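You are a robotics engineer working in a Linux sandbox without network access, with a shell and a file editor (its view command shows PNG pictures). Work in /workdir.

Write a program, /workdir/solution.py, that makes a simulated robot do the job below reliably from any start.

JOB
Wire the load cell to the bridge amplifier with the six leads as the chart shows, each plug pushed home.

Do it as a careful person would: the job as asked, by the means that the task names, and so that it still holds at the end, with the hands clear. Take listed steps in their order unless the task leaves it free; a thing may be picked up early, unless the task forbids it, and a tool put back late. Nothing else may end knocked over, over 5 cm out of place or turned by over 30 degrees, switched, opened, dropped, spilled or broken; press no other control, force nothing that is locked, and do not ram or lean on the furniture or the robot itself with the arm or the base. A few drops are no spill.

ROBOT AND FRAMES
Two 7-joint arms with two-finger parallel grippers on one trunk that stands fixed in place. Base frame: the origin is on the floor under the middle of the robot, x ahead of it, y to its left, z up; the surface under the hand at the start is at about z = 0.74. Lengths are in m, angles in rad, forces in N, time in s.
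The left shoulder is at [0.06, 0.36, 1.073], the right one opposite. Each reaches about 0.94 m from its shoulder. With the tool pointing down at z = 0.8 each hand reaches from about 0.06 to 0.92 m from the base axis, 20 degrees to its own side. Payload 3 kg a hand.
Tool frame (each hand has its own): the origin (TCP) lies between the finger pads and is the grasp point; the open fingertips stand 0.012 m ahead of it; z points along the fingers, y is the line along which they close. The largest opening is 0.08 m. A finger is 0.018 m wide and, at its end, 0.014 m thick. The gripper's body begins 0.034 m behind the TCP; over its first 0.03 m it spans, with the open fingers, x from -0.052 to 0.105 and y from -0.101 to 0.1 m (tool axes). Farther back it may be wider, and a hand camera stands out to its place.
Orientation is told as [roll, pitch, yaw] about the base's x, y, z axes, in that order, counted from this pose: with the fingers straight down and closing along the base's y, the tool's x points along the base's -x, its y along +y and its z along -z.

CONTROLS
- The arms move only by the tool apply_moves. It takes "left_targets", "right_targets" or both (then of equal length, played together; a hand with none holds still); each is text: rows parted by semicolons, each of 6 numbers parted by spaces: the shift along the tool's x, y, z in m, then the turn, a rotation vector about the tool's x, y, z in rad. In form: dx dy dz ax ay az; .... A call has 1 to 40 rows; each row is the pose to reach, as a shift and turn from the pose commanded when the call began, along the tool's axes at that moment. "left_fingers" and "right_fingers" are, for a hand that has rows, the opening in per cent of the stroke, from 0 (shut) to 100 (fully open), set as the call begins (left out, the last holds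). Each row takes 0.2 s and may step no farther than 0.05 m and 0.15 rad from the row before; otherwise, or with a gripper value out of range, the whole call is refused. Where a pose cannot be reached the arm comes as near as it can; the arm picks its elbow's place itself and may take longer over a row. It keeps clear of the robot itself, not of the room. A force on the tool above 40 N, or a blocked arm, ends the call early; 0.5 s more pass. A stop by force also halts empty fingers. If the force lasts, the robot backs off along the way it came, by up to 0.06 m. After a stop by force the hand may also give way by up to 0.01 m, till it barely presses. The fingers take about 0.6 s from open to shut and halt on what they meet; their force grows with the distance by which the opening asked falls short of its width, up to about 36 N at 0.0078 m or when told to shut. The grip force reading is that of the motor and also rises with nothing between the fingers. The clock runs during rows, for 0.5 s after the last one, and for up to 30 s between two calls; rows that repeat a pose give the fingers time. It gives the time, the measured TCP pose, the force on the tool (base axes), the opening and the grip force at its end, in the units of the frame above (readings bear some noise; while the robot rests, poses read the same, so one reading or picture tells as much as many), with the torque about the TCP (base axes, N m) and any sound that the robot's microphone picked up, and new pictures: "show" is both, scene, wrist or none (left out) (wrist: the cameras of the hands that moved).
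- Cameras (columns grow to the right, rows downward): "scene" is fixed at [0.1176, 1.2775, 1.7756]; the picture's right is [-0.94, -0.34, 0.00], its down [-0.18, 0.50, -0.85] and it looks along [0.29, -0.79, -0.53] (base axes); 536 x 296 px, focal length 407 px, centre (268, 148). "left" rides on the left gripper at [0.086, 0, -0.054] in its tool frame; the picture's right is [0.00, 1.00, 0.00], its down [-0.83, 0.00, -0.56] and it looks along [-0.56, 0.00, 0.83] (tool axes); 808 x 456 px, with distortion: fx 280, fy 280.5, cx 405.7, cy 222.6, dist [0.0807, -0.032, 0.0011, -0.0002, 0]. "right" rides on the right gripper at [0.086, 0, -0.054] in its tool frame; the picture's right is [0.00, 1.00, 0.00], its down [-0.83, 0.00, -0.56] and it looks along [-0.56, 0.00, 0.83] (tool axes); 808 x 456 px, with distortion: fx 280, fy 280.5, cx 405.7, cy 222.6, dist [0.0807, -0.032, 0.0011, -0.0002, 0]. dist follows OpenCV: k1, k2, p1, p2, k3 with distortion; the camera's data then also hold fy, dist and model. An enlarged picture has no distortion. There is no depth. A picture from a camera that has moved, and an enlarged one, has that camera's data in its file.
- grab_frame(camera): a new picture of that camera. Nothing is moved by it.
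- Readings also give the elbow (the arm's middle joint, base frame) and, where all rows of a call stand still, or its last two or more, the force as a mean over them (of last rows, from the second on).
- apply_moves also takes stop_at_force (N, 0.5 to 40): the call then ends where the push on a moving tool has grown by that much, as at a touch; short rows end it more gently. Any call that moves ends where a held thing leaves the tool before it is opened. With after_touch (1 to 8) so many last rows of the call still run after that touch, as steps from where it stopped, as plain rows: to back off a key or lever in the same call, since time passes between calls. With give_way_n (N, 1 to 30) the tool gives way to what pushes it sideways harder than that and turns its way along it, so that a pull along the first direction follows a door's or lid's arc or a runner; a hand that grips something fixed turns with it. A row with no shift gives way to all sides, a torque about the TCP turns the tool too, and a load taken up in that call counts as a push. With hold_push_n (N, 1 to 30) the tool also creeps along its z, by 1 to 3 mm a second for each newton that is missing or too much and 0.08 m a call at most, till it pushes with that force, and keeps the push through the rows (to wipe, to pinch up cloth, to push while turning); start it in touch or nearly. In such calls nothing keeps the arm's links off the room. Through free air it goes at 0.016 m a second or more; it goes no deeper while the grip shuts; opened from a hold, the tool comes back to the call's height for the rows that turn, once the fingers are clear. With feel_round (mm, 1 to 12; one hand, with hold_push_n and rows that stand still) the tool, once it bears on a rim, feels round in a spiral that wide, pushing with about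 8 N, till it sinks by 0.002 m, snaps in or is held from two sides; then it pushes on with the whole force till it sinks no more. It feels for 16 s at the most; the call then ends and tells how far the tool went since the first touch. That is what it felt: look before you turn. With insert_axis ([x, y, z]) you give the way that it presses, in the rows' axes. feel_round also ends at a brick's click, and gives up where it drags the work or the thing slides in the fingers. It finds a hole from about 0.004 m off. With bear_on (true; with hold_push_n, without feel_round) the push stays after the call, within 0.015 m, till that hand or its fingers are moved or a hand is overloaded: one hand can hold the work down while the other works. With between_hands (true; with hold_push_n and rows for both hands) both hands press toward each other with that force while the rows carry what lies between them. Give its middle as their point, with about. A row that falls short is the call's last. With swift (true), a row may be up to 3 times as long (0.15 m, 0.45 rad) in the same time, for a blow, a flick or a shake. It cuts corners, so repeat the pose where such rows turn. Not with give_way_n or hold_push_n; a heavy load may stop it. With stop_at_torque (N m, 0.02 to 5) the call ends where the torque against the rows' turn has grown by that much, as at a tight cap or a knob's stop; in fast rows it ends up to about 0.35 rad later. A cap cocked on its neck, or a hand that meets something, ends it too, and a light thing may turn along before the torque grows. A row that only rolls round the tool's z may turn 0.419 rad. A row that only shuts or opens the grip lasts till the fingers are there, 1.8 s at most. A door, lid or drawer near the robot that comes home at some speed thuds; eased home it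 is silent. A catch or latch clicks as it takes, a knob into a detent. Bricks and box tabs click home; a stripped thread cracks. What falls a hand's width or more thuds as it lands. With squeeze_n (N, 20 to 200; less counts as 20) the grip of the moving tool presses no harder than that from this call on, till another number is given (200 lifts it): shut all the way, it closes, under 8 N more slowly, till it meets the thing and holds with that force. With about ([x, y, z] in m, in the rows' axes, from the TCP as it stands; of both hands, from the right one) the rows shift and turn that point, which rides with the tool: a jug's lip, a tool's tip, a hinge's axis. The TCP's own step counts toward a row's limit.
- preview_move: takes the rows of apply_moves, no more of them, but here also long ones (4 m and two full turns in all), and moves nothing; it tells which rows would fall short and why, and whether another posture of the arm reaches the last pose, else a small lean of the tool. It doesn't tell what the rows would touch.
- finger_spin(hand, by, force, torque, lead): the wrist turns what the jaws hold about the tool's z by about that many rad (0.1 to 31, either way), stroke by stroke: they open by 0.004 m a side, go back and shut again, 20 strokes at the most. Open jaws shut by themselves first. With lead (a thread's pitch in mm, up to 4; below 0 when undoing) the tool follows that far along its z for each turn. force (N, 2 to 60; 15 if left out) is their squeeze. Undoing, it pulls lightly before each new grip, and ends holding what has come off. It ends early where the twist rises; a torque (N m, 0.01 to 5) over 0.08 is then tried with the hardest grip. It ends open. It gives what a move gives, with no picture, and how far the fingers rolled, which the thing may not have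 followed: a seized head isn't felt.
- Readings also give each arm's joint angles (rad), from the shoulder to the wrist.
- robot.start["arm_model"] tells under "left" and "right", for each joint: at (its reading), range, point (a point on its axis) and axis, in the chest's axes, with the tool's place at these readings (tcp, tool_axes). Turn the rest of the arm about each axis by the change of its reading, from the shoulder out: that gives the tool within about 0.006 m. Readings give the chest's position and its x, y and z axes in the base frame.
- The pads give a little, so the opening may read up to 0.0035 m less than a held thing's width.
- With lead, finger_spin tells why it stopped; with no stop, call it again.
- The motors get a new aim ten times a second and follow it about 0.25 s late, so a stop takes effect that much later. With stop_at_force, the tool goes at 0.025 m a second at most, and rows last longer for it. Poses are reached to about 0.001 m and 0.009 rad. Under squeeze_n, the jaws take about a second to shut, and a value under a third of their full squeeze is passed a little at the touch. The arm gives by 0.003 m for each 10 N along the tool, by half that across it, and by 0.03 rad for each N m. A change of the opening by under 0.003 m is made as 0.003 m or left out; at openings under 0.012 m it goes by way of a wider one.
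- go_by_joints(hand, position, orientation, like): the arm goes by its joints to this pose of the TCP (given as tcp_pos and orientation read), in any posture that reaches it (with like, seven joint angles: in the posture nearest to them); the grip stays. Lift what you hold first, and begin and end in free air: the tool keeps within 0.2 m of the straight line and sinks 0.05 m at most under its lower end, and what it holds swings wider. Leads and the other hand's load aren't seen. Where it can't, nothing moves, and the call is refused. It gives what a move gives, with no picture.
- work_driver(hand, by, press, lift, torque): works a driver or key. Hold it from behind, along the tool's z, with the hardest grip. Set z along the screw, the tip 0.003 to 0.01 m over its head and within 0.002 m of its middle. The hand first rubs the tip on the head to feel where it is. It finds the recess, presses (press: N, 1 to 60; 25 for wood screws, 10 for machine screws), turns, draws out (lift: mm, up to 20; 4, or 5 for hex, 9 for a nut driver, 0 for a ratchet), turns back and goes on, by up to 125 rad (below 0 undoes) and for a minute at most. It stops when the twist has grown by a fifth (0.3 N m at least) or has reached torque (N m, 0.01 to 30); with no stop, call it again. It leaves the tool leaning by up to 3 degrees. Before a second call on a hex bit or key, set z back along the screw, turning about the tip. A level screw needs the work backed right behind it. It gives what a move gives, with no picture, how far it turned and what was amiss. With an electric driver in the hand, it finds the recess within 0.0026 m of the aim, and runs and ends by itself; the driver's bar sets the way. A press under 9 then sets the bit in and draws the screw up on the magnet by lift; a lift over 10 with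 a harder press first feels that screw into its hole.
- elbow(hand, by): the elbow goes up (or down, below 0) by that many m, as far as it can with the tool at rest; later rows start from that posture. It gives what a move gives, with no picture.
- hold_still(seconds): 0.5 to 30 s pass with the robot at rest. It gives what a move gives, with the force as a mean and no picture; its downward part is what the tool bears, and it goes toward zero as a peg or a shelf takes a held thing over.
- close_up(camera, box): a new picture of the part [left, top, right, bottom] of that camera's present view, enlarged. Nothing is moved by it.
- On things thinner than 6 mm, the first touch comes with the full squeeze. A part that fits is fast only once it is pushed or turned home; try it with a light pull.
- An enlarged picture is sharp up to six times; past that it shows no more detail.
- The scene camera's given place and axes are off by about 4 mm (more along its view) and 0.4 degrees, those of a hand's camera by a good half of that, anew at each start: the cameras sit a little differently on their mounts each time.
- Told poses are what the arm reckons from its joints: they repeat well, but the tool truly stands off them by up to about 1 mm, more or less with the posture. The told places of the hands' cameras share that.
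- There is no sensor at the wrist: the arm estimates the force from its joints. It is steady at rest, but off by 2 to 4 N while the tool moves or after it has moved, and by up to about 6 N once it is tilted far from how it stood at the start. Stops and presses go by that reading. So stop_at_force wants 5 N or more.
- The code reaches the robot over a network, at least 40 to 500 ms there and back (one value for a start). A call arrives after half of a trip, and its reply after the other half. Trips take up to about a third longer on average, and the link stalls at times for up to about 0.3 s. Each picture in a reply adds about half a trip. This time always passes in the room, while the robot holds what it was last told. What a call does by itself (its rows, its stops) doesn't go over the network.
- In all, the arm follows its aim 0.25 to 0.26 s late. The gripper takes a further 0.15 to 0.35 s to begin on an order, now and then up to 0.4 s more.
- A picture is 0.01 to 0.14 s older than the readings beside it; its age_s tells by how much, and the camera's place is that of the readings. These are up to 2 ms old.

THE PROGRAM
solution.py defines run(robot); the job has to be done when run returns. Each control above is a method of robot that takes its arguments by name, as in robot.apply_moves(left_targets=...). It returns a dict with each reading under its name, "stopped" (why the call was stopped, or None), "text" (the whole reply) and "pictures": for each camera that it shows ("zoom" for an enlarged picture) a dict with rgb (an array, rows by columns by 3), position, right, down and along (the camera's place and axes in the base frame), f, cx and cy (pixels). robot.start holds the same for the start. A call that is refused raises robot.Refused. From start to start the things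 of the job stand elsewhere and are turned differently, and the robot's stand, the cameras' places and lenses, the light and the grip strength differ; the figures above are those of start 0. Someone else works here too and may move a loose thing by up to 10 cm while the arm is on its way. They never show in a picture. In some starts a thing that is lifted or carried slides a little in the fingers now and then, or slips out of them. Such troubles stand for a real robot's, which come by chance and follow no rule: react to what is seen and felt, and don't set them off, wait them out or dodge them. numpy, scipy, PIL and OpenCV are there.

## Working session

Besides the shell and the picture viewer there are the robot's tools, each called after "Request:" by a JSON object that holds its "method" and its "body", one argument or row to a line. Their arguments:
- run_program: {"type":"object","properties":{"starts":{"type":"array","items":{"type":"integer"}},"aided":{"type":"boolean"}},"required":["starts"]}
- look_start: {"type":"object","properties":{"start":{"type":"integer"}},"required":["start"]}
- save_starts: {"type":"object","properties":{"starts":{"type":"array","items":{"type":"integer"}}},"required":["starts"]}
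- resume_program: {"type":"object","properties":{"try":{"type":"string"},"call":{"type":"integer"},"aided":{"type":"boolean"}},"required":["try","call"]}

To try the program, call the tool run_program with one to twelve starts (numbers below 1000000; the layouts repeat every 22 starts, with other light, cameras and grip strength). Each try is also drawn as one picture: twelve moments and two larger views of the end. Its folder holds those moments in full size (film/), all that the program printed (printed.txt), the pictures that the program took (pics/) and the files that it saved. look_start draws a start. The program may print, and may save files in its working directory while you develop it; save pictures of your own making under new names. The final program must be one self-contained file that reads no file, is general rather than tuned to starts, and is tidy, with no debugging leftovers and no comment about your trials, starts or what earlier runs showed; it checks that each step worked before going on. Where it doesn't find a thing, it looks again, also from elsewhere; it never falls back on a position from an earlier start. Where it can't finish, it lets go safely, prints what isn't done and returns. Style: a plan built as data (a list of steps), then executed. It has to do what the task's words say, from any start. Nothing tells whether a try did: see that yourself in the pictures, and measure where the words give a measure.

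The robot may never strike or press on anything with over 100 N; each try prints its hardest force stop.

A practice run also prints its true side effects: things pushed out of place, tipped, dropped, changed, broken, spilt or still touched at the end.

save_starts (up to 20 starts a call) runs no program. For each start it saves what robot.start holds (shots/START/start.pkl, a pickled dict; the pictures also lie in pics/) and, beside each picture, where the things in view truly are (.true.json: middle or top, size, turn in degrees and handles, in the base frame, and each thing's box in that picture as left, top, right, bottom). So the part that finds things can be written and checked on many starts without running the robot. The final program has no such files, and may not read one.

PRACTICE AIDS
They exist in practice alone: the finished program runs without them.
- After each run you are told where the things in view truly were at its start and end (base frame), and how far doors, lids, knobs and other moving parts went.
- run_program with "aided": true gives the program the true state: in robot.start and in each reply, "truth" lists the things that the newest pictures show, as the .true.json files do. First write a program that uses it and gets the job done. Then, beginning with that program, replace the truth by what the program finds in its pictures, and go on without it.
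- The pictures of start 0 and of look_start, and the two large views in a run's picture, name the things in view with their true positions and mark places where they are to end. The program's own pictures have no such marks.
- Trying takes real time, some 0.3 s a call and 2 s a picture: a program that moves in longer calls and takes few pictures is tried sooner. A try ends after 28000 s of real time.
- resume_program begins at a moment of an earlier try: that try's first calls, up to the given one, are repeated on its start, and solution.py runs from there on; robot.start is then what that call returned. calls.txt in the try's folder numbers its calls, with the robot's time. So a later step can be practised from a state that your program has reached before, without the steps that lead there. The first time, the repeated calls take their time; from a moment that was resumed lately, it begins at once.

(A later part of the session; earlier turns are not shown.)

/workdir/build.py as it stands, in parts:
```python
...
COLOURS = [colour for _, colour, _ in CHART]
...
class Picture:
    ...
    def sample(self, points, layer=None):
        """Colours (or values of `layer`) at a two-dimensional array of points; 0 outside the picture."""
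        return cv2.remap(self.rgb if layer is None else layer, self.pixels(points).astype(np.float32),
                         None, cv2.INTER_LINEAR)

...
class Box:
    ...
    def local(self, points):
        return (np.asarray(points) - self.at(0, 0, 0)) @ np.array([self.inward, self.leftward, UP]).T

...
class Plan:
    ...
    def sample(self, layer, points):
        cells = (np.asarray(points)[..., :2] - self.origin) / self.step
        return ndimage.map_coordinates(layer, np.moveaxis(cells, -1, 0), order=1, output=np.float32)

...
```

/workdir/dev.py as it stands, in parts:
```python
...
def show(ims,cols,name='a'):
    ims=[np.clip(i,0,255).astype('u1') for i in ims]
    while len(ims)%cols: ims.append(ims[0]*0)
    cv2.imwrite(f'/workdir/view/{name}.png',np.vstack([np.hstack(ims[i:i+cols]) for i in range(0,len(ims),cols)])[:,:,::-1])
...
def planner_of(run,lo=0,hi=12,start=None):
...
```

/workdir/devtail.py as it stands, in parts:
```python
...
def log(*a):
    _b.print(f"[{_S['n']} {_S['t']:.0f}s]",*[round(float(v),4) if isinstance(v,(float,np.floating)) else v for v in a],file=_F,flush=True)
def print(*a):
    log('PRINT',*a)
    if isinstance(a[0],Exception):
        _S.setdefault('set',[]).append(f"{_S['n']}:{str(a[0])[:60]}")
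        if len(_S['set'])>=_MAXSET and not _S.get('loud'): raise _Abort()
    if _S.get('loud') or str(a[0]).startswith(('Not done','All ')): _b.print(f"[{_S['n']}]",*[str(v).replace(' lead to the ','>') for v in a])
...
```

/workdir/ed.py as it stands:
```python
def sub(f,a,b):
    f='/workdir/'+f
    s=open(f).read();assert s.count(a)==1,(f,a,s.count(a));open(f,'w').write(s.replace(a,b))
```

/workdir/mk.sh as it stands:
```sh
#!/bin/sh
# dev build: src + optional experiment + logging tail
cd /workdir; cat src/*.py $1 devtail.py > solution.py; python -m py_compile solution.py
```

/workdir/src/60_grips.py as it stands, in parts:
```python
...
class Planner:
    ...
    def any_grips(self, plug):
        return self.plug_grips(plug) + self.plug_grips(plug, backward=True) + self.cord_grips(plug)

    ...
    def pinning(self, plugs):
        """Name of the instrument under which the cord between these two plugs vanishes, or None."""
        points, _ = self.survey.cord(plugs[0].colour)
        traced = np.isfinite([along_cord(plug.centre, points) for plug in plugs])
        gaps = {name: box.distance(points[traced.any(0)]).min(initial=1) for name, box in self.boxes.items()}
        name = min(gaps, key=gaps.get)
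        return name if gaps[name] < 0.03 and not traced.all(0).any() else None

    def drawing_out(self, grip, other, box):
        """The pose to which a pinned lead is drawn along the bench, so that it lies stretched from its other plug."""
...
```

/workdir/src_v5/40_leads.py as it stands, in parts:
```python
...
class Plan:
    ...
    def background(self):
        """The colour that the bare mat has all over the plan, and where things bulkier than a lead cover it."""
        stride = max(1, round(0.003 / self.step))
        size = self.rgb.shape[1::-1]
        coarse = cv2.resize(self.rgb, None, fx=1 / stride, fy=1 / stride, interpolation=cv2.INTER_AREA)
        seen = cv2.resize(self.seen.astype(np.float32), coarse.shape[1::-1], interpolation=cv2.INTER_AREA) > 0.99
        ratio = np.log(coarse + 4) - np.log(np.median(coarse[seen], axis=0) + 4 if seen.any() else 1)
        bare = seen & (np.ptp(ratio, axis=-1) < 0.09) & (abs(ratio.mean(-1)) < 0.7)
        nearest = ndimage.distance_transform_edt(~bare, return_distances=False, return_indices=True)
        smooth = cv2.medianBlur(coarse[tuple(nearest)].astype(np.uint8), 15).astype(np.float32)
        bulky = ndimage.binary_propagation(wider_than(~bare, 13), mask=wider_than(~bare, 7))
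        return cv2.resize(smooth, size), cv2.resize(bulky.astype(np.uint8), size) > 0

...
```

```bash
cd /workdir && ls runs | tail -15 && cat > /tmp/t1.py <<'E'
from dev import *
for run in sorted(glob.glob('runs/047_start*'))+sorted(glob.glob('runs/041_start*')):
    run=run.split('/')[-1]
    pl,ps=planner_of(run,0,16)
    for c in COLOURS:
        plugs=pl.survey.plugs(c)[:2]
        if len(plugs)==2 and (name:=pl.pinning(plugs)):
            box=pl.boxes[name]
            near, far = (pick(plugs, key=lambda plug: box.local(plug.centre)[0]) for pick in (min, max))
            grips = [grip for plug in plugs for grip in pl.any_grips(plug) if grip.hand == "left"]
            grip = min(grips, key=lambda grip: grip.cost - 2 * grip.backward + 0.5 * (grip.plug is far))
            try:
                s,e=pl.drawing_out(grip, near if grip.plug is far else far, box)
                print(run,c,name,plugs,grip.tail,grip.backward,round(grip.cost,2),s[:2],e[:2])
            except Setback as t: print(run,c,t)
E
time python /tmp/t1.py
```

```text
042_start2
043_start5
044_start9
045_start2
046_start2
047_start0
047_start11
047_start13
047_start19
047_start2
047_start20
047_start3
047_start5
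047_start7
047_start9
047_start0 red cell [<red 0.670,0.259 124d s0.75>, <red 0.708,0.285 124d s0.74>] 0.0 True 1.0 [0.67   0.2591] [0.6425 0.6998]
047_start11 red cell [<red 0.779,0.272 87d s0.68>, <red 0.825,0.272 86d s0.66>] 0.0 True 1.68 [0.779  0.2725] [0.4416 0.4431]
047_start13 red cell [<red 0.759,0.338 117d s0.76>, <red 0.719,0.316 117d s0.76>] 0.0 True 1.0 [0.719  0.3161] [0.3669 0.188 ]
047_start19 red cell [<red 0.759,0.257 79d s0.72>, <red 0.806,0.253 85d s0.68>] 0.0 True 1.7 [0.7586 0.2571] [0.4138 0.4036]
047_start20 red cell [<red 0.670,0.182 126d s0.74>, <red 0.708,0.207 124d s0.71>] 0.0 True 1.0 [0.6696 0.1818] [0.6422 0.622 ]
047_start3 red cell [<red 0.749,0.253 109d s0.74>, <red 0.792,0.269 108d s0.73>] 0.0 True 1.7 [0.7491 0.2525] [0.4086 0.4399]
047_start3 green amplifier [<green 0.641,-0.031 107d s0.80>, <green 0.686,-0.019 107d s0.79>] 0.0 True 1.0 [ 0.6409 -0.0306] [0.4216 0.3072]
047_start5 red cell [<red 0.795,0.347 92d s0.71>, <red 0.842,0.351 93d s0.70>] 0.0848242615112976 True 2.33 [0.794  0.2625] [0.6308 0.6119]
047_start5 green amplifier [<green 0.696,0.018 116d s0.73>, <green 0.738,0.037 116d s0.70>] 0.0 True 1.0 [0.696  0.0182] [0.4414 0.3337]
047_start7 red cell [<red 0.650,0.386 128d s0.83>, <red 0.686,0.414 129d s0.81>] 0.0 True 1.0 [0.6497 0.3863] [0.3743 0.1332]
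047_start9 green amplifier [<green 0.641,-0.023 107d s0.80>, <green 0.685,-0.011 108d s0.77>] 0.0 True 1.0 [ 0.6407 -0.023 ] [0.4205 0.3158]
041_start1 red cell [<red 0.732,0.380 97d s0.77>, <red 0.779,0.384 98d s0.73>] 0.05009568327138342 True 1.75 [0.734 0.33 ] [0.4133 0.4419]
041_start13 red cell [<red 0.759,0.338 117d s0.76>, <red 0.719,0.316 117d s0.76>] 0.0 True 1.0 [0.719  0.3161] [0.3669 0.188 ]
041_start16 red cell [<red 0.758,0.420 82d s0.67>, <red 0.803,0.412 83d s0.62>] 0.10020402665595424 True 2.0 [0.737  0.3225] [0.4832 0.3951]
041_start20 red cell [<red 0.669,0.182 127d s0.76>, <red 0.707,0.207 124d s0.71>] 0.0 True 1.0 [0.6691 0.1816] [0.6415 0.6219]
041_start21 red cell [<red 0.788,0.221 98d s0.71>, <red 0.742,0.212 97d s0.68>] 0.0 True 1.0 [0.7422 0.2123] [0.3705 0.1767]
041_start5 red cell [<red 0.795,0.347 92d s0.73>, <red 0.842,0.352 93d s0.71>] 0.06976288866812495 True 2.29 [0.7955 0.2775] [0.4922 0.3701]
041_start5 green amplifier [<green 0.696,0.018 116d s0.72>, <green 0.739,0.037 117d s0.71>] 0.0 True 1.0 [0.6962 0.0182] [0.4415 0.3337]
041_start9 green amplifier [<green 0.640,-0.022 108d s0.78>, <green 0.684,-0.010 108d s0.78>] 0.0 True 1.0 [ 0.6399 -0.0225] [0.4197 0.3163]
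real	0m45.715s
user	0m45.202s
sys	0m1.120s
```

```bash
cd /workdir && cat > /tmp/t2.py <<'E'
from dev import *
ims=[]
for run in ['047_start0','047_start20','047_start5']:
    pl,ps=planner_of(run,0,16)
    sv=pl.survey
    best=np.argmin([np.where(p.rgb.sum(-1)>0,p.slant,np.inf) for p in sv.plans],0)
    rgb=np.choose(best[...,None],[p.rgb for p in sv.plans])
    a=rgb[::-1,::-1]; b=(rgb*(0.3+0.7*sv.seen[...,None]))[::-1,::-1]
    ims+=[cv2.resize(a,None,fx=0.75,fy=0.75),cv2.resize(b,None,fx=0.75,fy=0.75)]
show(ims,2)
E
python /tmp/t2.py
```

```text
(no output)
```

View /workdir/view/a.png

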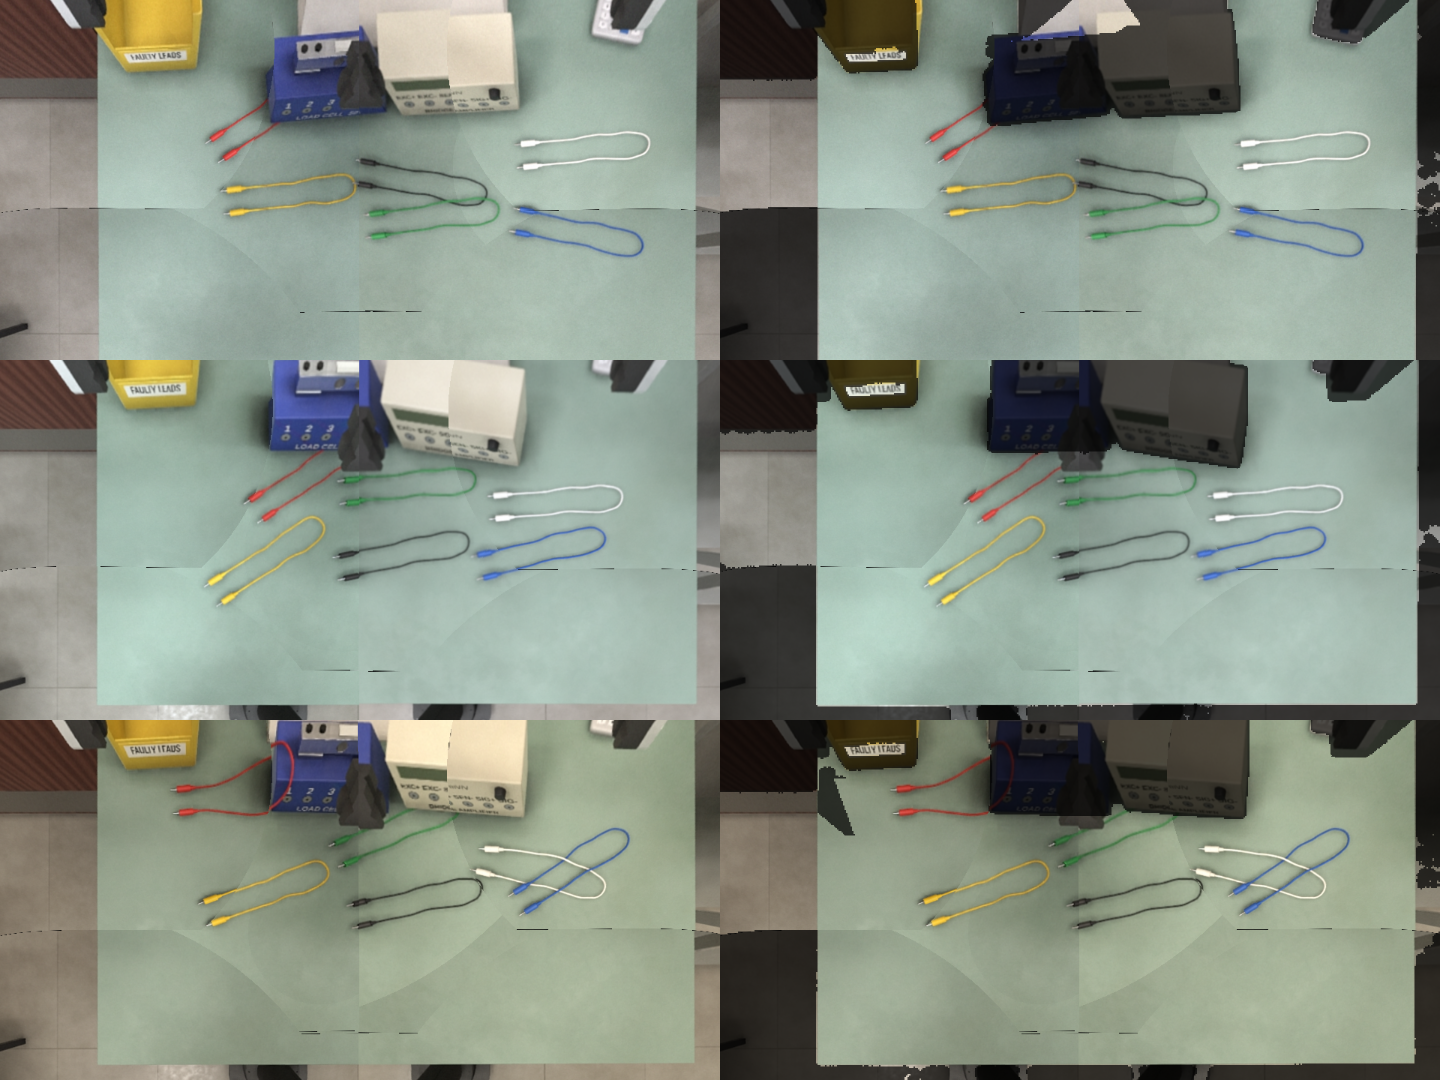

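```bash
cd /workdir && cat > /tmp/t3.py <<'E'
from dev import *
for run,e in [('047_start0',(0.6425,0.6998,0.746)),('047_start20',(0.6422,0.622,0.746)),('047_start5',(0.6308,0.6119,0.746))]:
    pl,ps=planner_of(run,0,16)
    sv=pl.survey
    print(run,[p.file.split('/')[-1] for p in ps])
    print([float(p.sample(p.seen.astype('f4'),np.array([e]))[0]) for p in sv.plans], sv.sample(ndimage.distance_transform_edt(sv.seen)*sv.step,np.array([e])))
    for p in sv.plans:
        i=((np.array(e[:2])-p.origin)/p.step).astype(int); j=((np.array([0.62,0.42])-p.origin)/p.step).astype(int)
        print(p.rgb[i[0],i[1]],p.rgb[j[0],j[1]],p.seen.mean().round(2))
show([np.repeat(p.seen[::-2,::-2,None]*255,3,2) for p in sv.plans],2)
E
python /tmp/t3.py
```

```text
047_start0 ['p0005_plans_l.pk', 'p0006_plans_r.pk', 'p0008_plans_l.pk', 'p0009_plans_r.pk', 'p0011_plans_l.pk', 'p0012_plans_r.pk', 'p0014_plans_l.pk', 'p0015_plans_r.pk']
[1.0, 0.0, 0.0, 0.0, 0.0, 0.0, 0.0, 0.0] [0.084]
[163.7842 156.8574 151.2461] [180.9521 202.7588 192.1992] 0.12
[0. 0. 0.] [0. 0. 0.] 0.21
[142.001  135.0322 129.0117] [155.6875 175.375  167.0195] 0.36
[0. 0. 0.] [0. 0. 0.] 0.4
[151.7422 146.4844 138.5234] [160.5908 180.499  171.3428] 0.37
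[0. 0. 0.] [0. 0. 0.] 0.42
[149.9062 145.0693 139.4941] [160.1719 178.1562 169.1094] 0.37
[0. 0. 0.] [0. 0. 0.] 0.42
047_start20 ['p0005_plans_l.pk', 'p0006_plans_r.pk', 'p0008_plans_l.pk', 'p0009_plans_r.pk', 'p0011_plans_l.pk', 'p0012_plans_r.pk', 'p0014_plans_l.pk', 'p0015_plans_r.pk']
[1.0, 0.0, 0.0, 0.0, 0.0, 0.0, 0.0, 0.0] [0.0722]
[149.5078 147.2031 139.0703] [164.7441 191.7441 179.2637] 0.23
[0. 0. 0.] [0. 0. 0.] 0.22
[160.4482 158.7744 150.0176] [180.1367 207.4375 195.5938] 0.35
[0. 0. 0.] [0. 0. 0.] 0.39
[164.0586 162.4648 154.7754] [172.0625 198.5312 185.4688] 0.38
[0. 0. 0.] [0. 0. 0.] 0.44
[164.1855 162.2168 154.1562] [172.4062 198.6562 186.1484] 0.38
[0. 0. 0.] [0. 0. 0.] 0.44
047_start5 ['p0005_plans_l.pk', 'p0006_plans_r.pk', 'p0008_plans_l.pk', 'p0009_plans_r.pk', 'p0011_plans_l.pk', 'p0012_plans_r.pk', 'p0014_plans_l.pk', 'p0015_plans_r.pk']
[1.0, 0.0, 0.0, 0.0, 0.0, 0.0, 0.0, 0.0] [0.0723]
[134.7812 124.0625 105.3438] [156.3125 169.6348 147.0938] 0.1
[0. 0. 0.] [0. 0. 0.] 0.22
[136.1846 125.6562 108.8418] [153.4609 166.0273 145.4609] 0.35
[0. 0. 0.] [0. 0. 0.] 0.4
[142.6562 129.0312 113.2148] [152.6094 165.4062 142.8125] 0.39
[0. 0. 0.] [0. 0. 0.] 0.44
[145.0264 131.7451 115.0176] [153.2188 166.3281 145.3125] 0.39
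[0. 0. 0.] [0. 0. 0.] 0.45
```

View /workdir/view/a.png

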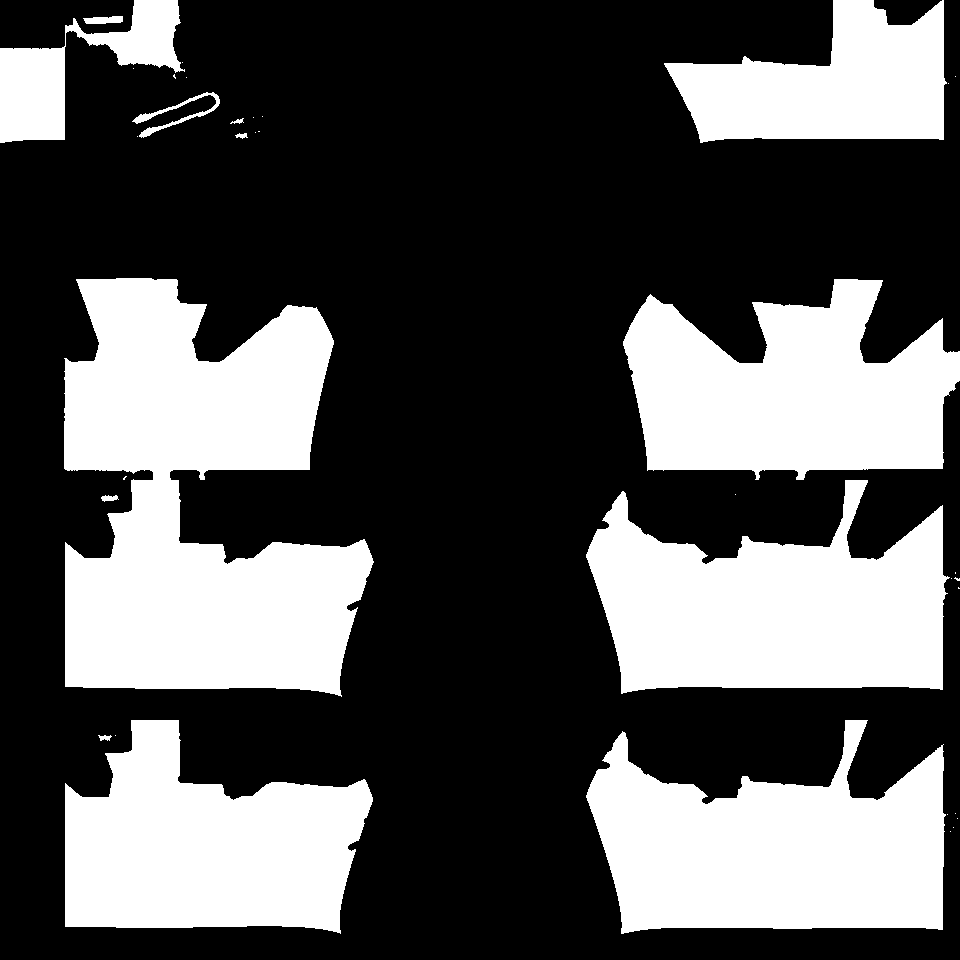

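```bash
cd /workdir && cat > /tmp/e1.py <<'E'
from ed import sub
sub('src/40_leads.py','''        seen = cv2.resize(self.seen.astype(np.float32), coarse.shape[1::-1], interpolation=cv2.INTER_AREA) > 0.99
        ratio = np.log(coarse + 4) - np.log(np.median(coarse[seen], axis=0) + 4 if seen.any() else 1)
''','''        seen, outward = (cv2.resize(layer.astype(np.float32), coarse.shape[1::-1], interpolation=cv2.INTER_AREA)
                         for layer in (self.seen, np.hypot(self.grid[..., 0] - 0.55, self.grid[..., 1])))
        seen = seen > 0.99
        central = seen & (outward < outward[seen].min(initial=1) + 0.3)
        ratio = np.log(coarse + 4) - np.log(np.median(coarse[central], axis=0) + 4 if central.any() else 1)
''')
E
cat ed.py; python /tmp/e1.py && python /tmp/t3.py | grep -v '^\[[0-9. ]*\] \[' ; python /tmp/t1.py
```

```text
def sub(f,a,b):
    f='/workdir/'+f
    s=open(f).read();assert s.count(a)==1,(f,a,s.count(a));open(f,'w').write(s.replace(a,b))
047_start0 ['p0005_plans_l.pk', 'p0006_plans_r.pk', 'p0008_plans_l.pk', 'p0009_plans_r.pk', 'p0011_plans_l.pk', 'p0012_plans_r.pk', 'p0014_plans_l.pk', 'p0015_plans_r.pk']
[0.0, 0.0, 0.0, 0.0, 0.0, 0.0, 0.0, 0.0] [0.]
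047_start20 ['p0005_plans_l.pk', 'p0006_plans_r.pk', 'p0008_plans_l.pk', 'p0009_plans_r.pk', 'p0011_plans_l.pk', 'p0012_plans_r.pk', 'p0014_plans_l.pk', 'p0015_plans_r.pk']
[0.0, 0.0, 0.0, 0.0, 0.0, 0.0, 0.0, 0.0] [0.]
047_start5 ['p0005_plans_l.pk', 'p0006_plans_r.pk', 'p0008_plans_l.pk', 'p0009_plans_r.pk', 'p0011_plans_l.pk', 'p0012_plans_r.pk', 'p0014_plans_l.pk', 'p0015_plans_r.pk']
[0.0, 0.0, 0.0, 0.0, 0.0, 0.0, 0.0, 0.0] [0.]
047_start0 red cell [<red 0.670,0.259 124d s0.77>, <red 0.708,0.285 124d s0.75>] 0.0 True 1.0 [0.67   0.2591] [0.3684 0.0379]
047_start11 red cell [<red 0.779,0.272 87d s0.68>, <red 0.825,0.272 86d s0.66>] 0.0 True 1.68 [0.779  0.2725] [0.4416 0.4431]
047_start13 red cell [<red 0.759,0.338 117d s0.77>, <red 0.719,0.316 117d s0.76>] 0.0 True 1.0 [0.719  0.3161] [0.3672 0.1877]
047_start19 red cell [<red 0.758,0.257 81d s0.74>, <red 0.805,0.251 79d s0.73>] 0.0 True 1.7 [0.7583 0.2571] [0.4125 0.4016]
047_start20 red cell [<red 0.670,0.182 126d s0.75>, <red 0.708,0.207 124d s0.71>] 0.0 True 1.0 [0.6696 0.1818] [ 0.3681 -0.0398]
047_start3 red cell [<red 0.749,0.253 111d s0.75>, <red 0.792,0.269 109d s0.74>] 0.0 True 1.7 [0.7488 0.2528] [0.4083 0.4399]
047_start3 green amplifier [<green 0.641,-0.031 107d s0.80>, <green 0.686,-0.019 107d s0.79>] 0.0 True 1.0 [ 0.6409 -0.0306] [0.4216 0.3072]
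047_start5 red cell [<red 0.795,0.347 92d s0.72>, <red 0.842,0.351 93d s0.70>] 0.07724491704124037 True 2.33 [0.7955 0.27  ] [0.4994 0.3694]
047_start5 green amplifier [<green 0.697,0.018 115d s0.78>, <green 0.740,0.036 114d s0.76>] 0.0 True 1.7 [0.697  0.0182] [0.4587 0.3476]
047_start7 red cell [<red 0.650,0.386 128d s0.83>, <red 0.687,0.414 129d s0.81>] 0.0 True 1.0 [0.6497 0.3863] [0.3601 0.15  ]
047_start9 green amplifier [<green 0.641,-0.023 107d s0.80>, <green 0.685,-0.011 108d s0.77>] 0.0 True 1.0 [ 0.6407 -0.023 ] [0.4205 0.3158]
041_start1 red cell [<red 0.732,0.380 97d s0.77>, <red 0.779,0.384 98d s0.73>] 0.05009568327138342 True 1.75 [0.734 0.33 ] [0.4133 0.4419]
041_start13 red cell [<red 0.759,0.338 117d s0.77>, <red 0.719,0.316 117d s0.76>] 0.0 True 1.0 [0.719  0.3161] [0.3672 0.1877]
041_start16 red cell [<red 0.758,0.420 82d s0.67>, <red 0.803,0.412 83d s0.62>] 0.10020402665595424 True 2.0 [0.737  0.3225] [0.4832 0.3951]
041_start20 red cell [<red 0.669,0.182 126d s0.76>, <red 0.707,0.207 124d s0.71>] 0.0 True 1.0 [0.6692 0.1816] [ 0.3674 -0.0395]
041_start21 red cell [<red 0.743,0.213 100d s0.74>, <red 0.788,0.221 98d s0.73>] 0.0 True 1.0 [0.7427 0.2126] [0.3705 0.1767]
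041_start5 red cell [<red 0.795,0.347 92d s0.73>, <red 0.842,0.352 93d s0.70>] 0.06978799722493087 True 2.29 [0.7955 0.2775] [0.4922 0.3701]
041_start5 green amplifier [<green 0.697,0.017 115d s0.77>, <green 0.739,0.035 114d s0.75>] 0.0 True 1.7 [0.6971 0.0173] [0.4582 0.3476]
041_start9 green amplifier [<green 0.640,-0.022 108d s0.79>, <green 0.684,-0.010 108d s0.78>] 0.0 True 1.0 [ 0.6399 -0.0225] [0.4197 0.3163]
```

```bash
cd /workdir && ./mk.sh && nproc && df -h . | tail -1
```

```text
2
/dev/vda        252G  7.6G   74G  10% /
```

Request:
{"method": "run_program", "body": {
  "starts": [0,2,3,5,6,9,10,12,13,15,21],
  "aided": true
}}

```text
start 0: the program ran to its end; ended at 1107 s after 497 calls; force stops 0; side effects: none; picture: runs/048_start0/film.png
truly, at the start (base frame, m): red lead middle [0.766, 0.161, 0.742]; red plug middle [0.667, 0.263, 0.746], turned 41.0 degrees; red plug middle [0.705, 0.289, 0.746], turned -150.0 degrees; blue lead middle [0.507, -0.464, 0.742]; blue plug middle [0.511, -0.322, 0.746], turned 7.0 degrees; blue plug middle [0.557, -0.331, 0.746], turned 165.0 degrees; green lead middle [0.547, -0.172, 0.743]; green plug middle [0.506, -0.036, 0.746], turned 9.0 degrees; green plug middle [0.551, -0.032, 0.746], turned 8.0 degrees; white lead middle [0.683, -0.475, 0.742]; white plug middle [0.645, -0.338, 0.746], turned -178.0 degrees; white plug middle [0.691, -0.333, 0.746], turned -180.0 degrees; yellow lead middle [0.593, 0.114, 0.742]; yellow plug middle [0.553, 0.25, 0.746], turned 169.0 degrees; yellow plug middle [0.598, 0.256, 0.746], turned 15.0 degrees; black lead middle [0.607, -0.149, 0.742]
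truly, at the end (base frame, m): red lead middle [0.617, 0.025, 0.756]; red plug middle [0.737, 0.164, 0.78], turned -84.0 degrees; red plug middle [0.736, -0.11, 0.78], turned 93.0 degrees; blue lead middle [0.626, -0.034, 0.758]; blue plug middle [0.737, 0.127, 0.78], turned -85.0 degrees; blue plug middle [0.74, -0.184, 0.78], turned -84.0 degrees; green lead middle [0.645, -0.086, 0.757]; green plug middle [0.743, -0.257, 0.78], turned -87.0 degrees; green plug middle [0.738, 0.09, 0.78], turned -87.0 degrees; white lead middle [0.643, -0.126, 0.756]; white plug middle [0.739, 0.053, 0.78], turned -85.0 degrees; white plug middle [0.747, -0.294, 0.78], turned -79.0 degrees; yellow lead middle [0.615, -0.104, 0.759]; yellow plug middle [0.739, 0.016, 0.78], turned 91.0 degrees; yellow plug middle [0.742, -0.221, 0.78], turned -85.0 degrees; black lead middle [0.607, -0.084, 0.752]
[497] All twelve plugs are home.
12 seated 12 0 None

start 2: the program ran to its end; ended at 1074 s after 468 calls; force stops 0; side effects: none; picture: runs/048_start2/film.png
truly, at the start (base frame, m): red lead middle [0.674, 0.193, 0.742]; red plug middle [0.64, 0.331, 0.746], turned 26.0 degrees; red plug middle [0.686, 0.335, 0.746], turned -179.0 degrees; blue lead middle [0.546, -0.29, 0.742]; blue plug middle [0.544, -0.149, 0.746], turned 10.0 degrees; blue plug middle [0.589, -0.155, 0.746], turned 168.0 degrees; green lead middle [0.663, -0.084, 0.742]; green plug middle [0.62, 0.051, 0.746], turned -176.0 degrees; green plug middle [0.666, 0.058, 0.746], turned -177.0 degrees; white lead middle [0.651, -0.378, 0.742]; white plug middle [0.619, -0.24, 0.746], turned 180.0 degrees; white plug middle [0.665, -0.237, 0.746], turned 178.0 degrees; yellow lead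 middle [0.505, 0.222, 0.742]; yellow plug middle [0.437, 0.347, 0.746], turned -173.0 degrees; yellow plug middle [0.481, 0.362, 0.746], turned 25.0 degrees; black lead middle [0.481, -0.077, 0.742]
truly, at the end (base frame, m): red lead middle [0.608, 0.093, 0.756]; red plug middle [0.708, 0.242, 0.78], turned -87.0 degrees; red plug middle [0.742, -0.025, 0.78], turned -84.0 degrees; blue lead middle [0.612, 0.045, 0.756]; blue plug middle [0.71, 0.205, 0.78], turned -84.0 degrees; blue plug middle [0.74, -0.099, 0.78], turned 85.0 degrees; green lead middle [0.624, -0.006, 0.753]; green plug middle [0.712, 0.168, 0.78], turned 89.0 degrees; green plug middle [0.739, -0.173, 0.78], turned -81.0 degrees; white lead middle [0.624, -0.046, 0.756]; white plug middle [0.714, 0.131, 0.78], turned -80.0 degrees; white plug middle [0.739, -0.21, 0.78], turned -88.0 degrees; yellow lead middle [0.626, -0.025, 0.768]; yellow plug middle [0.716, 0.094, 0.78], turned -86.0 degrees; yellow plug middle [0.739, -0.136, 0.779], turned -64.0 degrees; black lead middle [0.596, -0.005, 0.754]
[468] All twelve plugs are home.
12 seated 12 0 None

start 3: the program ran to its end; ended at 248 s after 114 calls; force stops 0; side effects: none; picture: runs/048_start3/film.png
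truly, at the start (base frame, m): red lead middle [0.819, 0.136, 0.742]; red plug middle [0.748, 0.258, 0.746], turned 23.0 degrees; red plug middle [0.791, 0.275, 0.746], turned -163.0 degrees; blue lead middle [0.57, -0.404, 0.742]; blue plug middle [0.504, -0.279, 0.746], turned 162.0 degrees; blue plug middle [0.547, -0.264, 0.746], turned 9.0 degrees; green lead middle [0.697, -0.157, 0.742]; green plug middle [0.639, -0.027, 0.746], turned -168.0 degrees; green plug middle [0.684, -0.015, 0.746], turned -166.0 degrees; white lead middle [0.696, -0.382, 0.742]; white plug middle [0.609, -0.27, 0.746], turned -155.0 degrees; white plug middle [0.649, -0.248, 0.746], turned -157.0 degrees; yellow lead middle [0.636, 0.208, 0.742]; yellow plug middle [0.567, 0.324, 0.746], turned -153.0 degrees; yellow plug middle [0.605, 0.349, 0.746], turned 38.0 degrees; black lead middle [0.533, -0.183, 0.742]
truly, at the end (base frame, m): red lead middle [0.567, 0.123, 0.745]; red plug middle [0.726, 0.259, 0.746], turned 142.0 degrees; red plug middle [0.361, 0.076, 0.746], turned 12.0 degrees; blue lead middle [0.57, -0.404, 0.742]; blue plug middle [0.504, -0.279, 0.746], turned 162.0 degrees; blue plug middle [0.547, -0.264, 0.746], turned 9.0 degrees; green lead middle [0.697, -0.157, 0.742]; green plug middle [0.639, -0.027, 0.746], turned -168.0 degrees; green plug middle [0.684, -0.015, 0.746], turned -166.0 degrees; white lead middle [0.696, -0.382, 0.742]; white plug middle [0.609, -0.27, 0.746], turned -155.0 degrees; white plug middle [0.649, -0.248, 0.746], turned -157.0 degrees; yellow lead middle [0.627, 0.205, 0.743]; yellow plug middle [0.567, 0.324, 0.746], turned -147.0 degrees; yellow plug middle [0.604, 0.349, 0.746], turned 32.0 degrees; black lead middle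 [0.533, -0.183, 0.742]
ABORT
0 seated 0 0 ['17:there is no room for the hand at the red lead', '26:there is no room for the hand at the red lead', '67:the red lead still runs under the cell', '114:the red lead still runs under the cell']

start 5: the program ran to its end; ended at 1024 s after 445 calls; force stops 0; side effects: none; picture: runs/048_start5/film.png
truly, at the start (base frame, m): red lead middle [0.825, 0.226, 0.775]; red plug middle [0.797, 0.349, 0.746], turned 7.0 degrees; red plug middle [0.844, 0.355, 0.746], turned -175.0 degrees; blue lead middle [0.697, -0.447, 0.744]; blue plug middle [0.601, -0.34, 0.746], turned 15.0 degrees; blue plug middle [0.64, -0.318, 0.746], turned 22.0 degrees; green lead middle [0.773, -0.098, 0.742]; green plug middle [0.696, 0.021, 0.746], turned -159.0 degrees; green plug middle [0.738, 0.039, 0.746], turned -161.0 degrees; white lead middle [0.67, -0.39, 0.743]; white plug middle [0.675, -0.245, 0.746], turned 161.0 degrees; white plug middle [0.721, -0.262, 0.746], turned 7.0 degrees; yellow lead middle [0.647, 0.161, 0.742]; yellow plug middle [0.578, 0.285, 0.746], turned -172.0 degrees; yellow plug middle [0.621, 0.3, 0.746], turned 26.0 degrees; black lead middle [0.623, -0.139, 0.742]
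truly, at the end (base frame, m): red lead middle [0.633, 0.266, 0.743]; red plug middle [0.548, 0.429, 0.746], turned -176.0 degrees; red plug middle [0.816, 0.331, 0.746], turned 128.0 degrees; blue lead middle [0.68, -0.026, 0.766]; blue plug middle [0.784, 0.13, 0.78], turned -101.0 degrees; blue plug middle [0.784, -0.192, 0.78], turned 86.0 degrees; green lead middle [0.568, 0.165, 0.742]; green plug middle [0.459, 0.347, 0.746], turned -152.0 degrees; green plug middle [0.767, 0.11, 0.746], turned -85.0 degrees; white lead middle [0.679, -0.118, 0.755]; white plug middle [0.772, 0.057, 0.78], turned -94.0 degrees; white plug middle [0.775, -0.303, 0.78], turned 81.0 degrees; yellow lead middle [0.584, 0.065, 0.759]; yellow plug middle [0.589, 0.092, 0.746], turned 177.0 degrees; yellow plug middle [0.763, 0.022, 0.781], turned 91.0 degrees; black lead middle [0.667, -0.11, 0.762]
ABORT
6 seated 6 0 ['232:the black lead did not come up freely', '396:a move was stopped: stopped in row 4 (left hand): the held t', '421:the yellow lead did not come up freely', '445:the yellow lead did not come up freely']

start 6: the program ran to its end; ended at 1076 s after 510 calls; force stops 0; side effects: none; picture: runs/048_start6/film.png
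truly, at the start (base frame, m): red lead middle [0.71, 0.203, 0.742]; red plug middle [0.701, 0.315, 0.746], turned 145.0 degrees; red plug middle [0.742, 0.338, 0.746], turned -153.0 degrees; blue lead middle [0.689, -0.255, 0.742]; blue plug middle [0.651, -0.118, 0.746], turned 25.0 degrees; blue plug middle [0.697, -0.114, 0.746], turned -177.0 degrees; green lead middle [0.736, -0.047, 0.742]; green plug middle [0.667, 0.077, 0.746], turned -164.0 degrees; green plug middle [0.71, 0.093, 0.746], turned 169.0 degrees; white lead middle [0.754, -0.485, 0.742]; white plug middle [0.737, -0.344, 0.746], turned 174.0 degrees; white plug middle [0.783, -0.346, 0.746], turned 172.0 degrees; yellow lead middle [0.555, 0.28, 0.742]; yellow plug middle [0.593, 0.417, 0.746], turned 143.0 degrees; yellow plug middle [0.635, 0.397, 0.746], turned -19.0 degrees; black lead middle [0.54, -0.056, 0.742]
truly, at the end (base frame, m): red lead middle [0.678, 0.096, 0.759]; red plug middle [0.785, 0.208, 0.78], turned 91.0 degrees; red plug middle [0.792, -0.052, 0.78], turned 88.0 degrees; blue lead middle [0.687, 0.014, 0.76]; blue plug middle [0.792, -0.126, 0.78], turned -86.0 degrees; blue plug middle [0.787, 0.171, 0.78], turned -85.0 degrees; green lead middle [0.697, -0.031, 0.757]; green plug middle [0.794, -0.2, 0.78], turned 89.0 degrees; green plug middle [0.789, 0.135, 0.78], turned 92.0 degrees; white lead middle [0.686, -0.071, 0.758]; white plug middle [0.789, 0.097, 0.78], turned -83.0 degrees; white plug middle [0.795, -0.236, 0.78], turned 71.0 degrees; yellow lead middle [0.68, -0.037, 0.772]; yellow plug middle [0.79, 0.061, 0.78], turned -90.0 degrees; yellow plug middle [0.793, -0.163, 0.78], turned 90.0 degrees; black lead middle [0.657, -0.038, 0.755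]
ABORT
11 seated 12 0 ['468:no loose blue plug is in sight', '482:no loose blue plug is in sight', '496:no loose blue plug is in sight', '510:no loose blue plug is in sight']

start 9: the program ran to its end; ended at 1045 s after 482 calls; force stops 0; side effects: none; picture: runs/048_start9/film.png
truly, at the start (base frame, m): red lead middle [0.685, 0.271, 0.742]; red plug middle [0.725, 0.408, 0.746], turned -5.0 degrees; red plug middle [0.766, 0.387, 0.746], turned 151.0 degrees; blue lead middle [0.449, -0.44, 0.742]; blue plug middle [0.511, -0.312, 0.746], turned -16.0 degrees; blue plug middle [0.549, -0.338, 0.746], turned 142.0 degrees; green lead middle [0.699, -0.146, 0.742]; green plug middle [0.639, -0.018, 0.746], turned -167.0 degrees; green plug middle [0.683, -0.005, 0.746], turned -167.0 degrees; white lead middle [0.643, -0.403, 0.742]; white plug middle [0.622, -0.263, 0.746], turned 175.0 degrees; white plug middle [0.668, -0.263, 0.746], turned 174.0 degrees; yellow lead middle [0.554, 0.25, 0.742]; yellow plug middle [0.585, 0.389, 0.746], turned 146.0 degrees; yellow plug middle [0.628, 0.372, 0.746], turned -16.0 degrees; black lead middle [0.536, -0.205, 0.742]
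truly, at the end (base frame, m): red lead middle [0.618, 0.037, 0.755]; red plug middle [0.741, 0.157, 0.78], turned -87.0 degrees; red plug middle [0.741, -0.094, 0.78], turned 76.0 degrees; blue lead middle [0.616, -0.015, 0.757]; blue plug middle [0.741, 0.12, 0.78], turned -87.0 degrees; blue plug middle [0.727, -0.166, 0.78], turned -4.0 degrees; green lead middle [0.617, -0.067, 0.76]; green plug middle [0.741, 0.083, 0.78], turned 89.0 degrees; green plug middle [0.714, -0.239, 0.78], turned -78.0 degrees; white lead middle [0.617, -0.105, 0.755]; white plug middle [0.742, 0.046, 0.78], turned -89.0 degrees; white plug middle [0.707, -0.275, 0.78], turned -94.0 degrees; yellow lead middle [0.604, -0.082, 0.758]; yellow plug middle [0.743, 0.009, 0.78], turned -88.0 degrees; yellow plug middle [0.721, -0.203, 0.78], turned -98.0 degrees; black lead middle [0.604, -0.08, 0.754]
[482] All twelve plugs are home.
12 seated 12 0 None

start 10: the program ran to its end; ended at 1166 s after 536 calls; force stops 0; side effects: none; picture: runs/048_start10/film.png
truly, at the start (base frame, m): red lead middle [0.576, 0.152, 0.743]; red plug middle [0.564, 0.293, 0.746], turned -3.0 degrees; red plug middle [0.611, 0.289, 0.746], turned 0.0 degrees; blue lead middle [0.634, -0.349, 0.742]; blue plug middle [0.54, -0.244, 0.746], turned 35.0 degrees; blue plug middle [0.579, -0.219, 0.746], turned -151.0 degrees; green lead middle [0.682, -0.053, 0.742]; green plug middle [0.631, 0.079, 0.746], turned -174.0 degrees; green plug middle [0.676, 0.088, 0.746], turned -176.0 degrees; white lead middle [0.72, -0.366, 0.742]; white plug middle [0.644, -0.246, 0.746], turned -162.0 degrees; white plug middle [0.687, -0.228, 0.746], turned -163.0 degrees; yellow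 lead middle [0.545, 0.168, 0.744]; yellow plug middle [0.452, 0.278, 0.746], turned -149.0 degrees; yellow plug middle [0.493, 0.298, 0.746], turned -151.0 degrees; black lead middle [0.545, -0.139, 0.742]
truly, at the end (base frame, m): red lead middle [0.611, 0.055, 0.761]; red plug middle [0.697, 0.201, 0.78], turned -79.0 degrees; red plug middle [0.745, -0.067, 0.78], turned -90.0 degrees; blue lead middle [0.611, 0.001, 0.759]; blue plug middle [0.703, 0.165, 0.78], turned -78.0 degrees; blue plug middle [0.746, -0.141, 0.78], turned -73.0 degrees; green lead middle [0.626, -0.055, 0.754]; green plug middle [0.709, 0.128, 0.78], turned -78.0 degrees; green plug middle [0.745, -0.215, 0.78], turned -87.0 degrees; white lead middle [0.627, -0.088, 0.764]; white plug middle [0.715, 0.092, 0.78], turned -77.0 degrees; white plug middle [0.745, -0.252, 0.78], turned -87.0 degrees; yellow lead middle [0.61, -0.071, 0.768]; yellow plug middle [0.722, 0.056, 0.779], turned -80.0 degrees; yellow plug middle [0.745, -0.178, 0.78], turned -92.0 degrees; black lead middle [0.632, -0.084, 0.759]
[536] All twelve plugs are home.
12 seated 12 0 ['33:there is no room to lay down the white lead', '49:there is no room to lay down the white lead', '215:there is no room to lay down the white lead']

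start 12: the program ran to its end; ended at 993 s after 462 calls; force stops 0; side effects: none; picture: runs/048_start12/film.png
truly, at the start (base frame, m): red lead middle [0.68, 0.245, 0.742]; red plug middle [0.718, 0.343, 0.746], turned 99.0 degrees; red plug middle [0.763, 0.355, 0.746], turned -167.0 degrees; blue lead middle [0.508, -0.307, 0.742]; blue plug middle [0.528, -0.166, 0.746], turned 2.0 degrees; blue plug middle [0.572, -0.18, 0.746], turned 159.0 degrees; green lead middle [0.593, -0.039, 0.742]; green plug middle [0.621, 0.1, 0.746], turned 156.0 degrees; green plug middle [0.664, 0.084, 0.746], turned 154.0 degrees; white lead middle [0.668, -0.417, 0.742]; white plug middle [0.687, -0.277, 0.746], turned 159.0 degrees; white plug middle [0.731, -0.29, 0.746], turned 158.0 degrees; yellow lead middle [0.541, 0.218, 0.742]; yellow plug middle [0.446, 0.324, 0.746], turned -161.0 degrees; yellow plug middle [0.485, 0.349, 0.746], turned 39.0 degrees; black lead middle [0.406, -0.096, 0.742]
truly, at the end (base frame, m): red lead middle [0.644, 0.066, 0.76]; red plug middle [0.753, -0.025, 0.78], turned -99.0 degrees; red plug middle [0.693, 0.236, 0.78], turned 108.0 degrees; blue lead middle [0.607, 0.037, 0.756]; blue plug middle [0.702, 0.2, 0.78], turned -69.0 degrees; blue plug middle [0.742, -0.098, 0.78], turned 54.0 degrees; green lead middle [0.615, -0.009, 0.753]; green plug middle [0.711, 0.164, 0.78], turned 81.0 degrees; green plug middle [0.731, -0.171, 0.78], turned 73.0 degrees; white lead middle [0.616, -0.043, 0.756]; white plug middle [0.721, 0.128, 0.78], turned 99.0 degrees; white plug middle [0.724, -0.208, 0.78], turned -91.0 degrees; yellow lead middle [0.606, -0.027, 0.759]; yellow plug middle [0.731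, 0.093, 0.78], turned -69.0 degrees; yellow plug middle [0.735, -0.135, 0.78], turned -98.0 degrees; black lead middle [0.61, -0.017, 0.757]
[462] All twelve plugs are home.
12 seated 12 0 ['160:the white lead is not where it was seen']

start 13: the program ran to its end; ended at 1329 s after 608 calls; force stops 0; side effects: none; picture: runs/048_start13/film.png
truly, at the start (base frame, m): red lead middle [0.804, 0.208, 0.742]; red plug middle [0.716, 0.32, 0.746], turned 38.0 degrees; red plug middle [0.757, 0.342, 0.746], turned 31.0 degrees; blue lead middle [0.693, -0.47, 0.742]; blue plug middle [0.611, -0.355, 0.746], turned 43.0 degrees; blue plug middle [0.652, -0.335, 0.746], turned -158.0 degrees; green lead middle [0.657, -0.124, 0.742]; green plug middle [0.683, 0.016, 0.746], turned 156.0 degrees; green plug middle [0.726, 0.0, 0.746], turned 154.0 degrees; white lead middle [0.663, -0.392, 0.745]; white plug middle [0.658, -0.253, 0.746], turned 127.0 degrees; white plug middle [0.704, -0.258, 0.746], turned 171.0 degrees; yellow lead middle [0.674, 0.174, 0.742]; yellow plug middle [0.612, 0.302, 0.746], turned -176.0 degrees; yellow plug middle [0.656, 0.315, 0.746], turned 22.0 degrees; black lead middle [0.41, -0.163, 0.742]
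truly, at the end (base frame, m): red lead middle [0.627, 0.003, 0.756]; red plug middle [0.745, 0.142, 0.78], turned -50.0 degrees; red plug middle [0.749, -0.13, 0.78], turned 88.0 degrees; blue lead middle [0.637, -0.053, 0.756]; blue plug middle [0.746, 0.105, 0.78], turned -85.0 degrees; blue plug middle [0.751, -0.204, 0.78], turned -86.0 degrees; green lead middle [0.651, -0.108, 0.754]; green plug middle [0.748, 0.068, 0.78], turned 87.0 degrees; green plug middle [0.754, -0.278, 0.78], turned -84.0 degrees; white lead middle [0.65, -0.143, 0.755]; white plug middle [0.748, 0.031, 0.78], turned -85.0 degrees; white plug middle [0.755, -0.315, 0.78], turned -86.0 degrees; yellow lead middle [0.64, -0.121, 0.766]; yellow plug middle [0.752, -0.241, 0.78], turned -88.0 degrees; yellow plug middle [0.75, -0.006, 0.78], turned 92.0 degrees; black lead middle [0.616, -0.104, 0.754]
ABORT
11 seated 12 0 ['422:the yellow plug did not go home', '580:no loose black plug is in sight', '594:no loose black plug is in sight', '608:no loose black plug is in sight']

start 15: the program ran to its end; ended at 1172 s after 506 calls; force stops 0; side effects: none; picture: runs/048_start15/film.png
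truly, at the start (base frame, m): red lead middle [0.667, 0.253, 0.742]; red plug middle [0.623, 0.388, 0.746], turned 28.0 degrees; red plug middle [0.669, 0.395, 0.746], turned -175.0 degrees; blue lead middle [0.622, -0.348, 0.742]; blue plug middle [0.536, -0.236, 0.746], turned 47.0 degrees; blue plug middle [0.577, -0.214, 0.746], turned -155.0 degrees; green lead middle [0.694, -0.118, 0.742]; green plug middle [0.616, 0.001, 0.746], turned -160.0 degrees; green plug middle [0.658, 0.019, 0.746], turned -161.0 degrees; white lead middle [0.792, -0.451, 0.742]; white plug middle [0.705, -0.339, 0.746], turned -155.0 degrees; white plug middle [0.746, -0.317, 0.746], turned -157.0 degrees; yellow lead middle [0.456, 0.15, 0.742]; yellow plug middle [0.507, 0.282, 0.746], turned 138.0 degrees; yellow plug middle [0.547, 0.259, 0.746], turned -25.0 degrees; black lead middle [0.573, -0.063, 0.742]
truly, at the end (base frame, m): red lead middle [0.596, 0.032, 0.758]; red plug middle [0.695, 0.183, 0.78], turned -76.0 degrees; red plug middle [0.739, -0.06, 0.78], turned -84.0 degrees; blue lead middle [0.604, -0.01, 0.757]; blue plug middle [0.703, 0.147, 0.78], turned -71.0 degrees; blue plug middle [0.741, -0.133, 0.78], turned 90.0 degrees; green lead middle [0.617, -0.061, 0.76]; green plug middle [0.712, 0.111, 0.78], turned 101.0 degrees; green plug middle [0.743, -0.208, 0.78], turned 86.0 degrees; white lead middle [0.621, -0.095, 0.755]; white plug middle [0.718, 0.074, 0.78], turned -75.0 degrees; white plug middle [0.742, -0.244, 0.78], turned -82.0 degrees; yellow lead middle [0.607, -0.08, 0.756]; yellow plug middle [0.728, 0.039, 0.78], turned -71.0 degrees; yellow plug middle [0.742, -0.17, 0.78], turned -83.0 degrees; black lead middle [0.603, -0.051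, 0.753]
[506] All twelve plugs are home.
12 seated 12 0 None

start 21: the program ran to its end; ended at 1300 s after 591 calls; force stops 0; side effects: none; picture: runs/048_start21/film.png
truly, at the start (base frame, m): red lead middle [0.79, 0.085, 0.742]; red plug middle [0.742, 0.218, 0.746], turned 16.0 degrees; red plug middle [0.788, 0.226, 0.746], turned -176.0 degrees; blue lead middle [0.552, -0.339, 0.742]; blue plug middle [0.505, -0.206, 0.746], turned 29.0 degrees; blue plug middle [0.551, -0.197, 0.746], turned -173.0 degrees; green lead middle [0.657, -0.162, 0.742]; green plug middle [0.626, -0.023, 0.746], turned 177.0 degrees; green plug middle [0.672, -0.02, 0.746], turned 174.0 degrees; white lead middle [0.645, -0.443, 0.743]; white plug middle [0.626, -0.303, 0.746], turned -172.0 degrees; white plug middle [0.672, -0.304, 0.746], turned 167.0 degrees; yellow lead middle [0.468, 0.131, 0.742]; yellow plug middle [0.506, 0.268, 0.746], turned 143.0 degrees; yellow plug middle [0.548, 0.248, 0.746], turned -19.0 degrees; black lead middle [0.63, -0.283, 0.743]
truly, at the end (base frame, m): red lead middle [0.602, -0.07, 0.757]; red plug middle [0.696, 0.083, 0.78], turned -78.0 degrees; red plug middle [0.741, -0.173, 0.78], turned 81.0 degrees; blue lead middle [0.609, -0.123, 0.757]; blue plug middle [0.729, -0.246, 0.78], turned -103.0 degrees; blue plug middle [0.703, 0.046, 0.78], turned -76.0 degrees; green lead middle [0.658, -0.163, 0.765]; green plug middle [0.718, -0.319, 0.78], turned 81.0 degrees; green plug middle [0.71, 0.01, 0.78], turned -77.0 degrees; white lead middle [0.607, -0.19, 0.756]; white plug middle [0.711, -0.356, 0.78], turned 86.0 degrees; white plug middle [0.718, -0.026, 0.78], turned -81.0 degrees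; yellow lead middle [0.595, -0.166, 0.759]; yellow plug middle [0.726, -0.063, 0.78], turned -83.0 degrees; yellow plug middle [0.722, -0.283, 0.78], turned -97.0 degrees; black lead middle [0.602, -0.148, 0.754]
[591] All twelve plugs are home.
12 seated 12 0 ['221:the green lead did not come up freely', '256:the green lead is not where it was seen', '269:the fingers did not close on the green lead alone']
```

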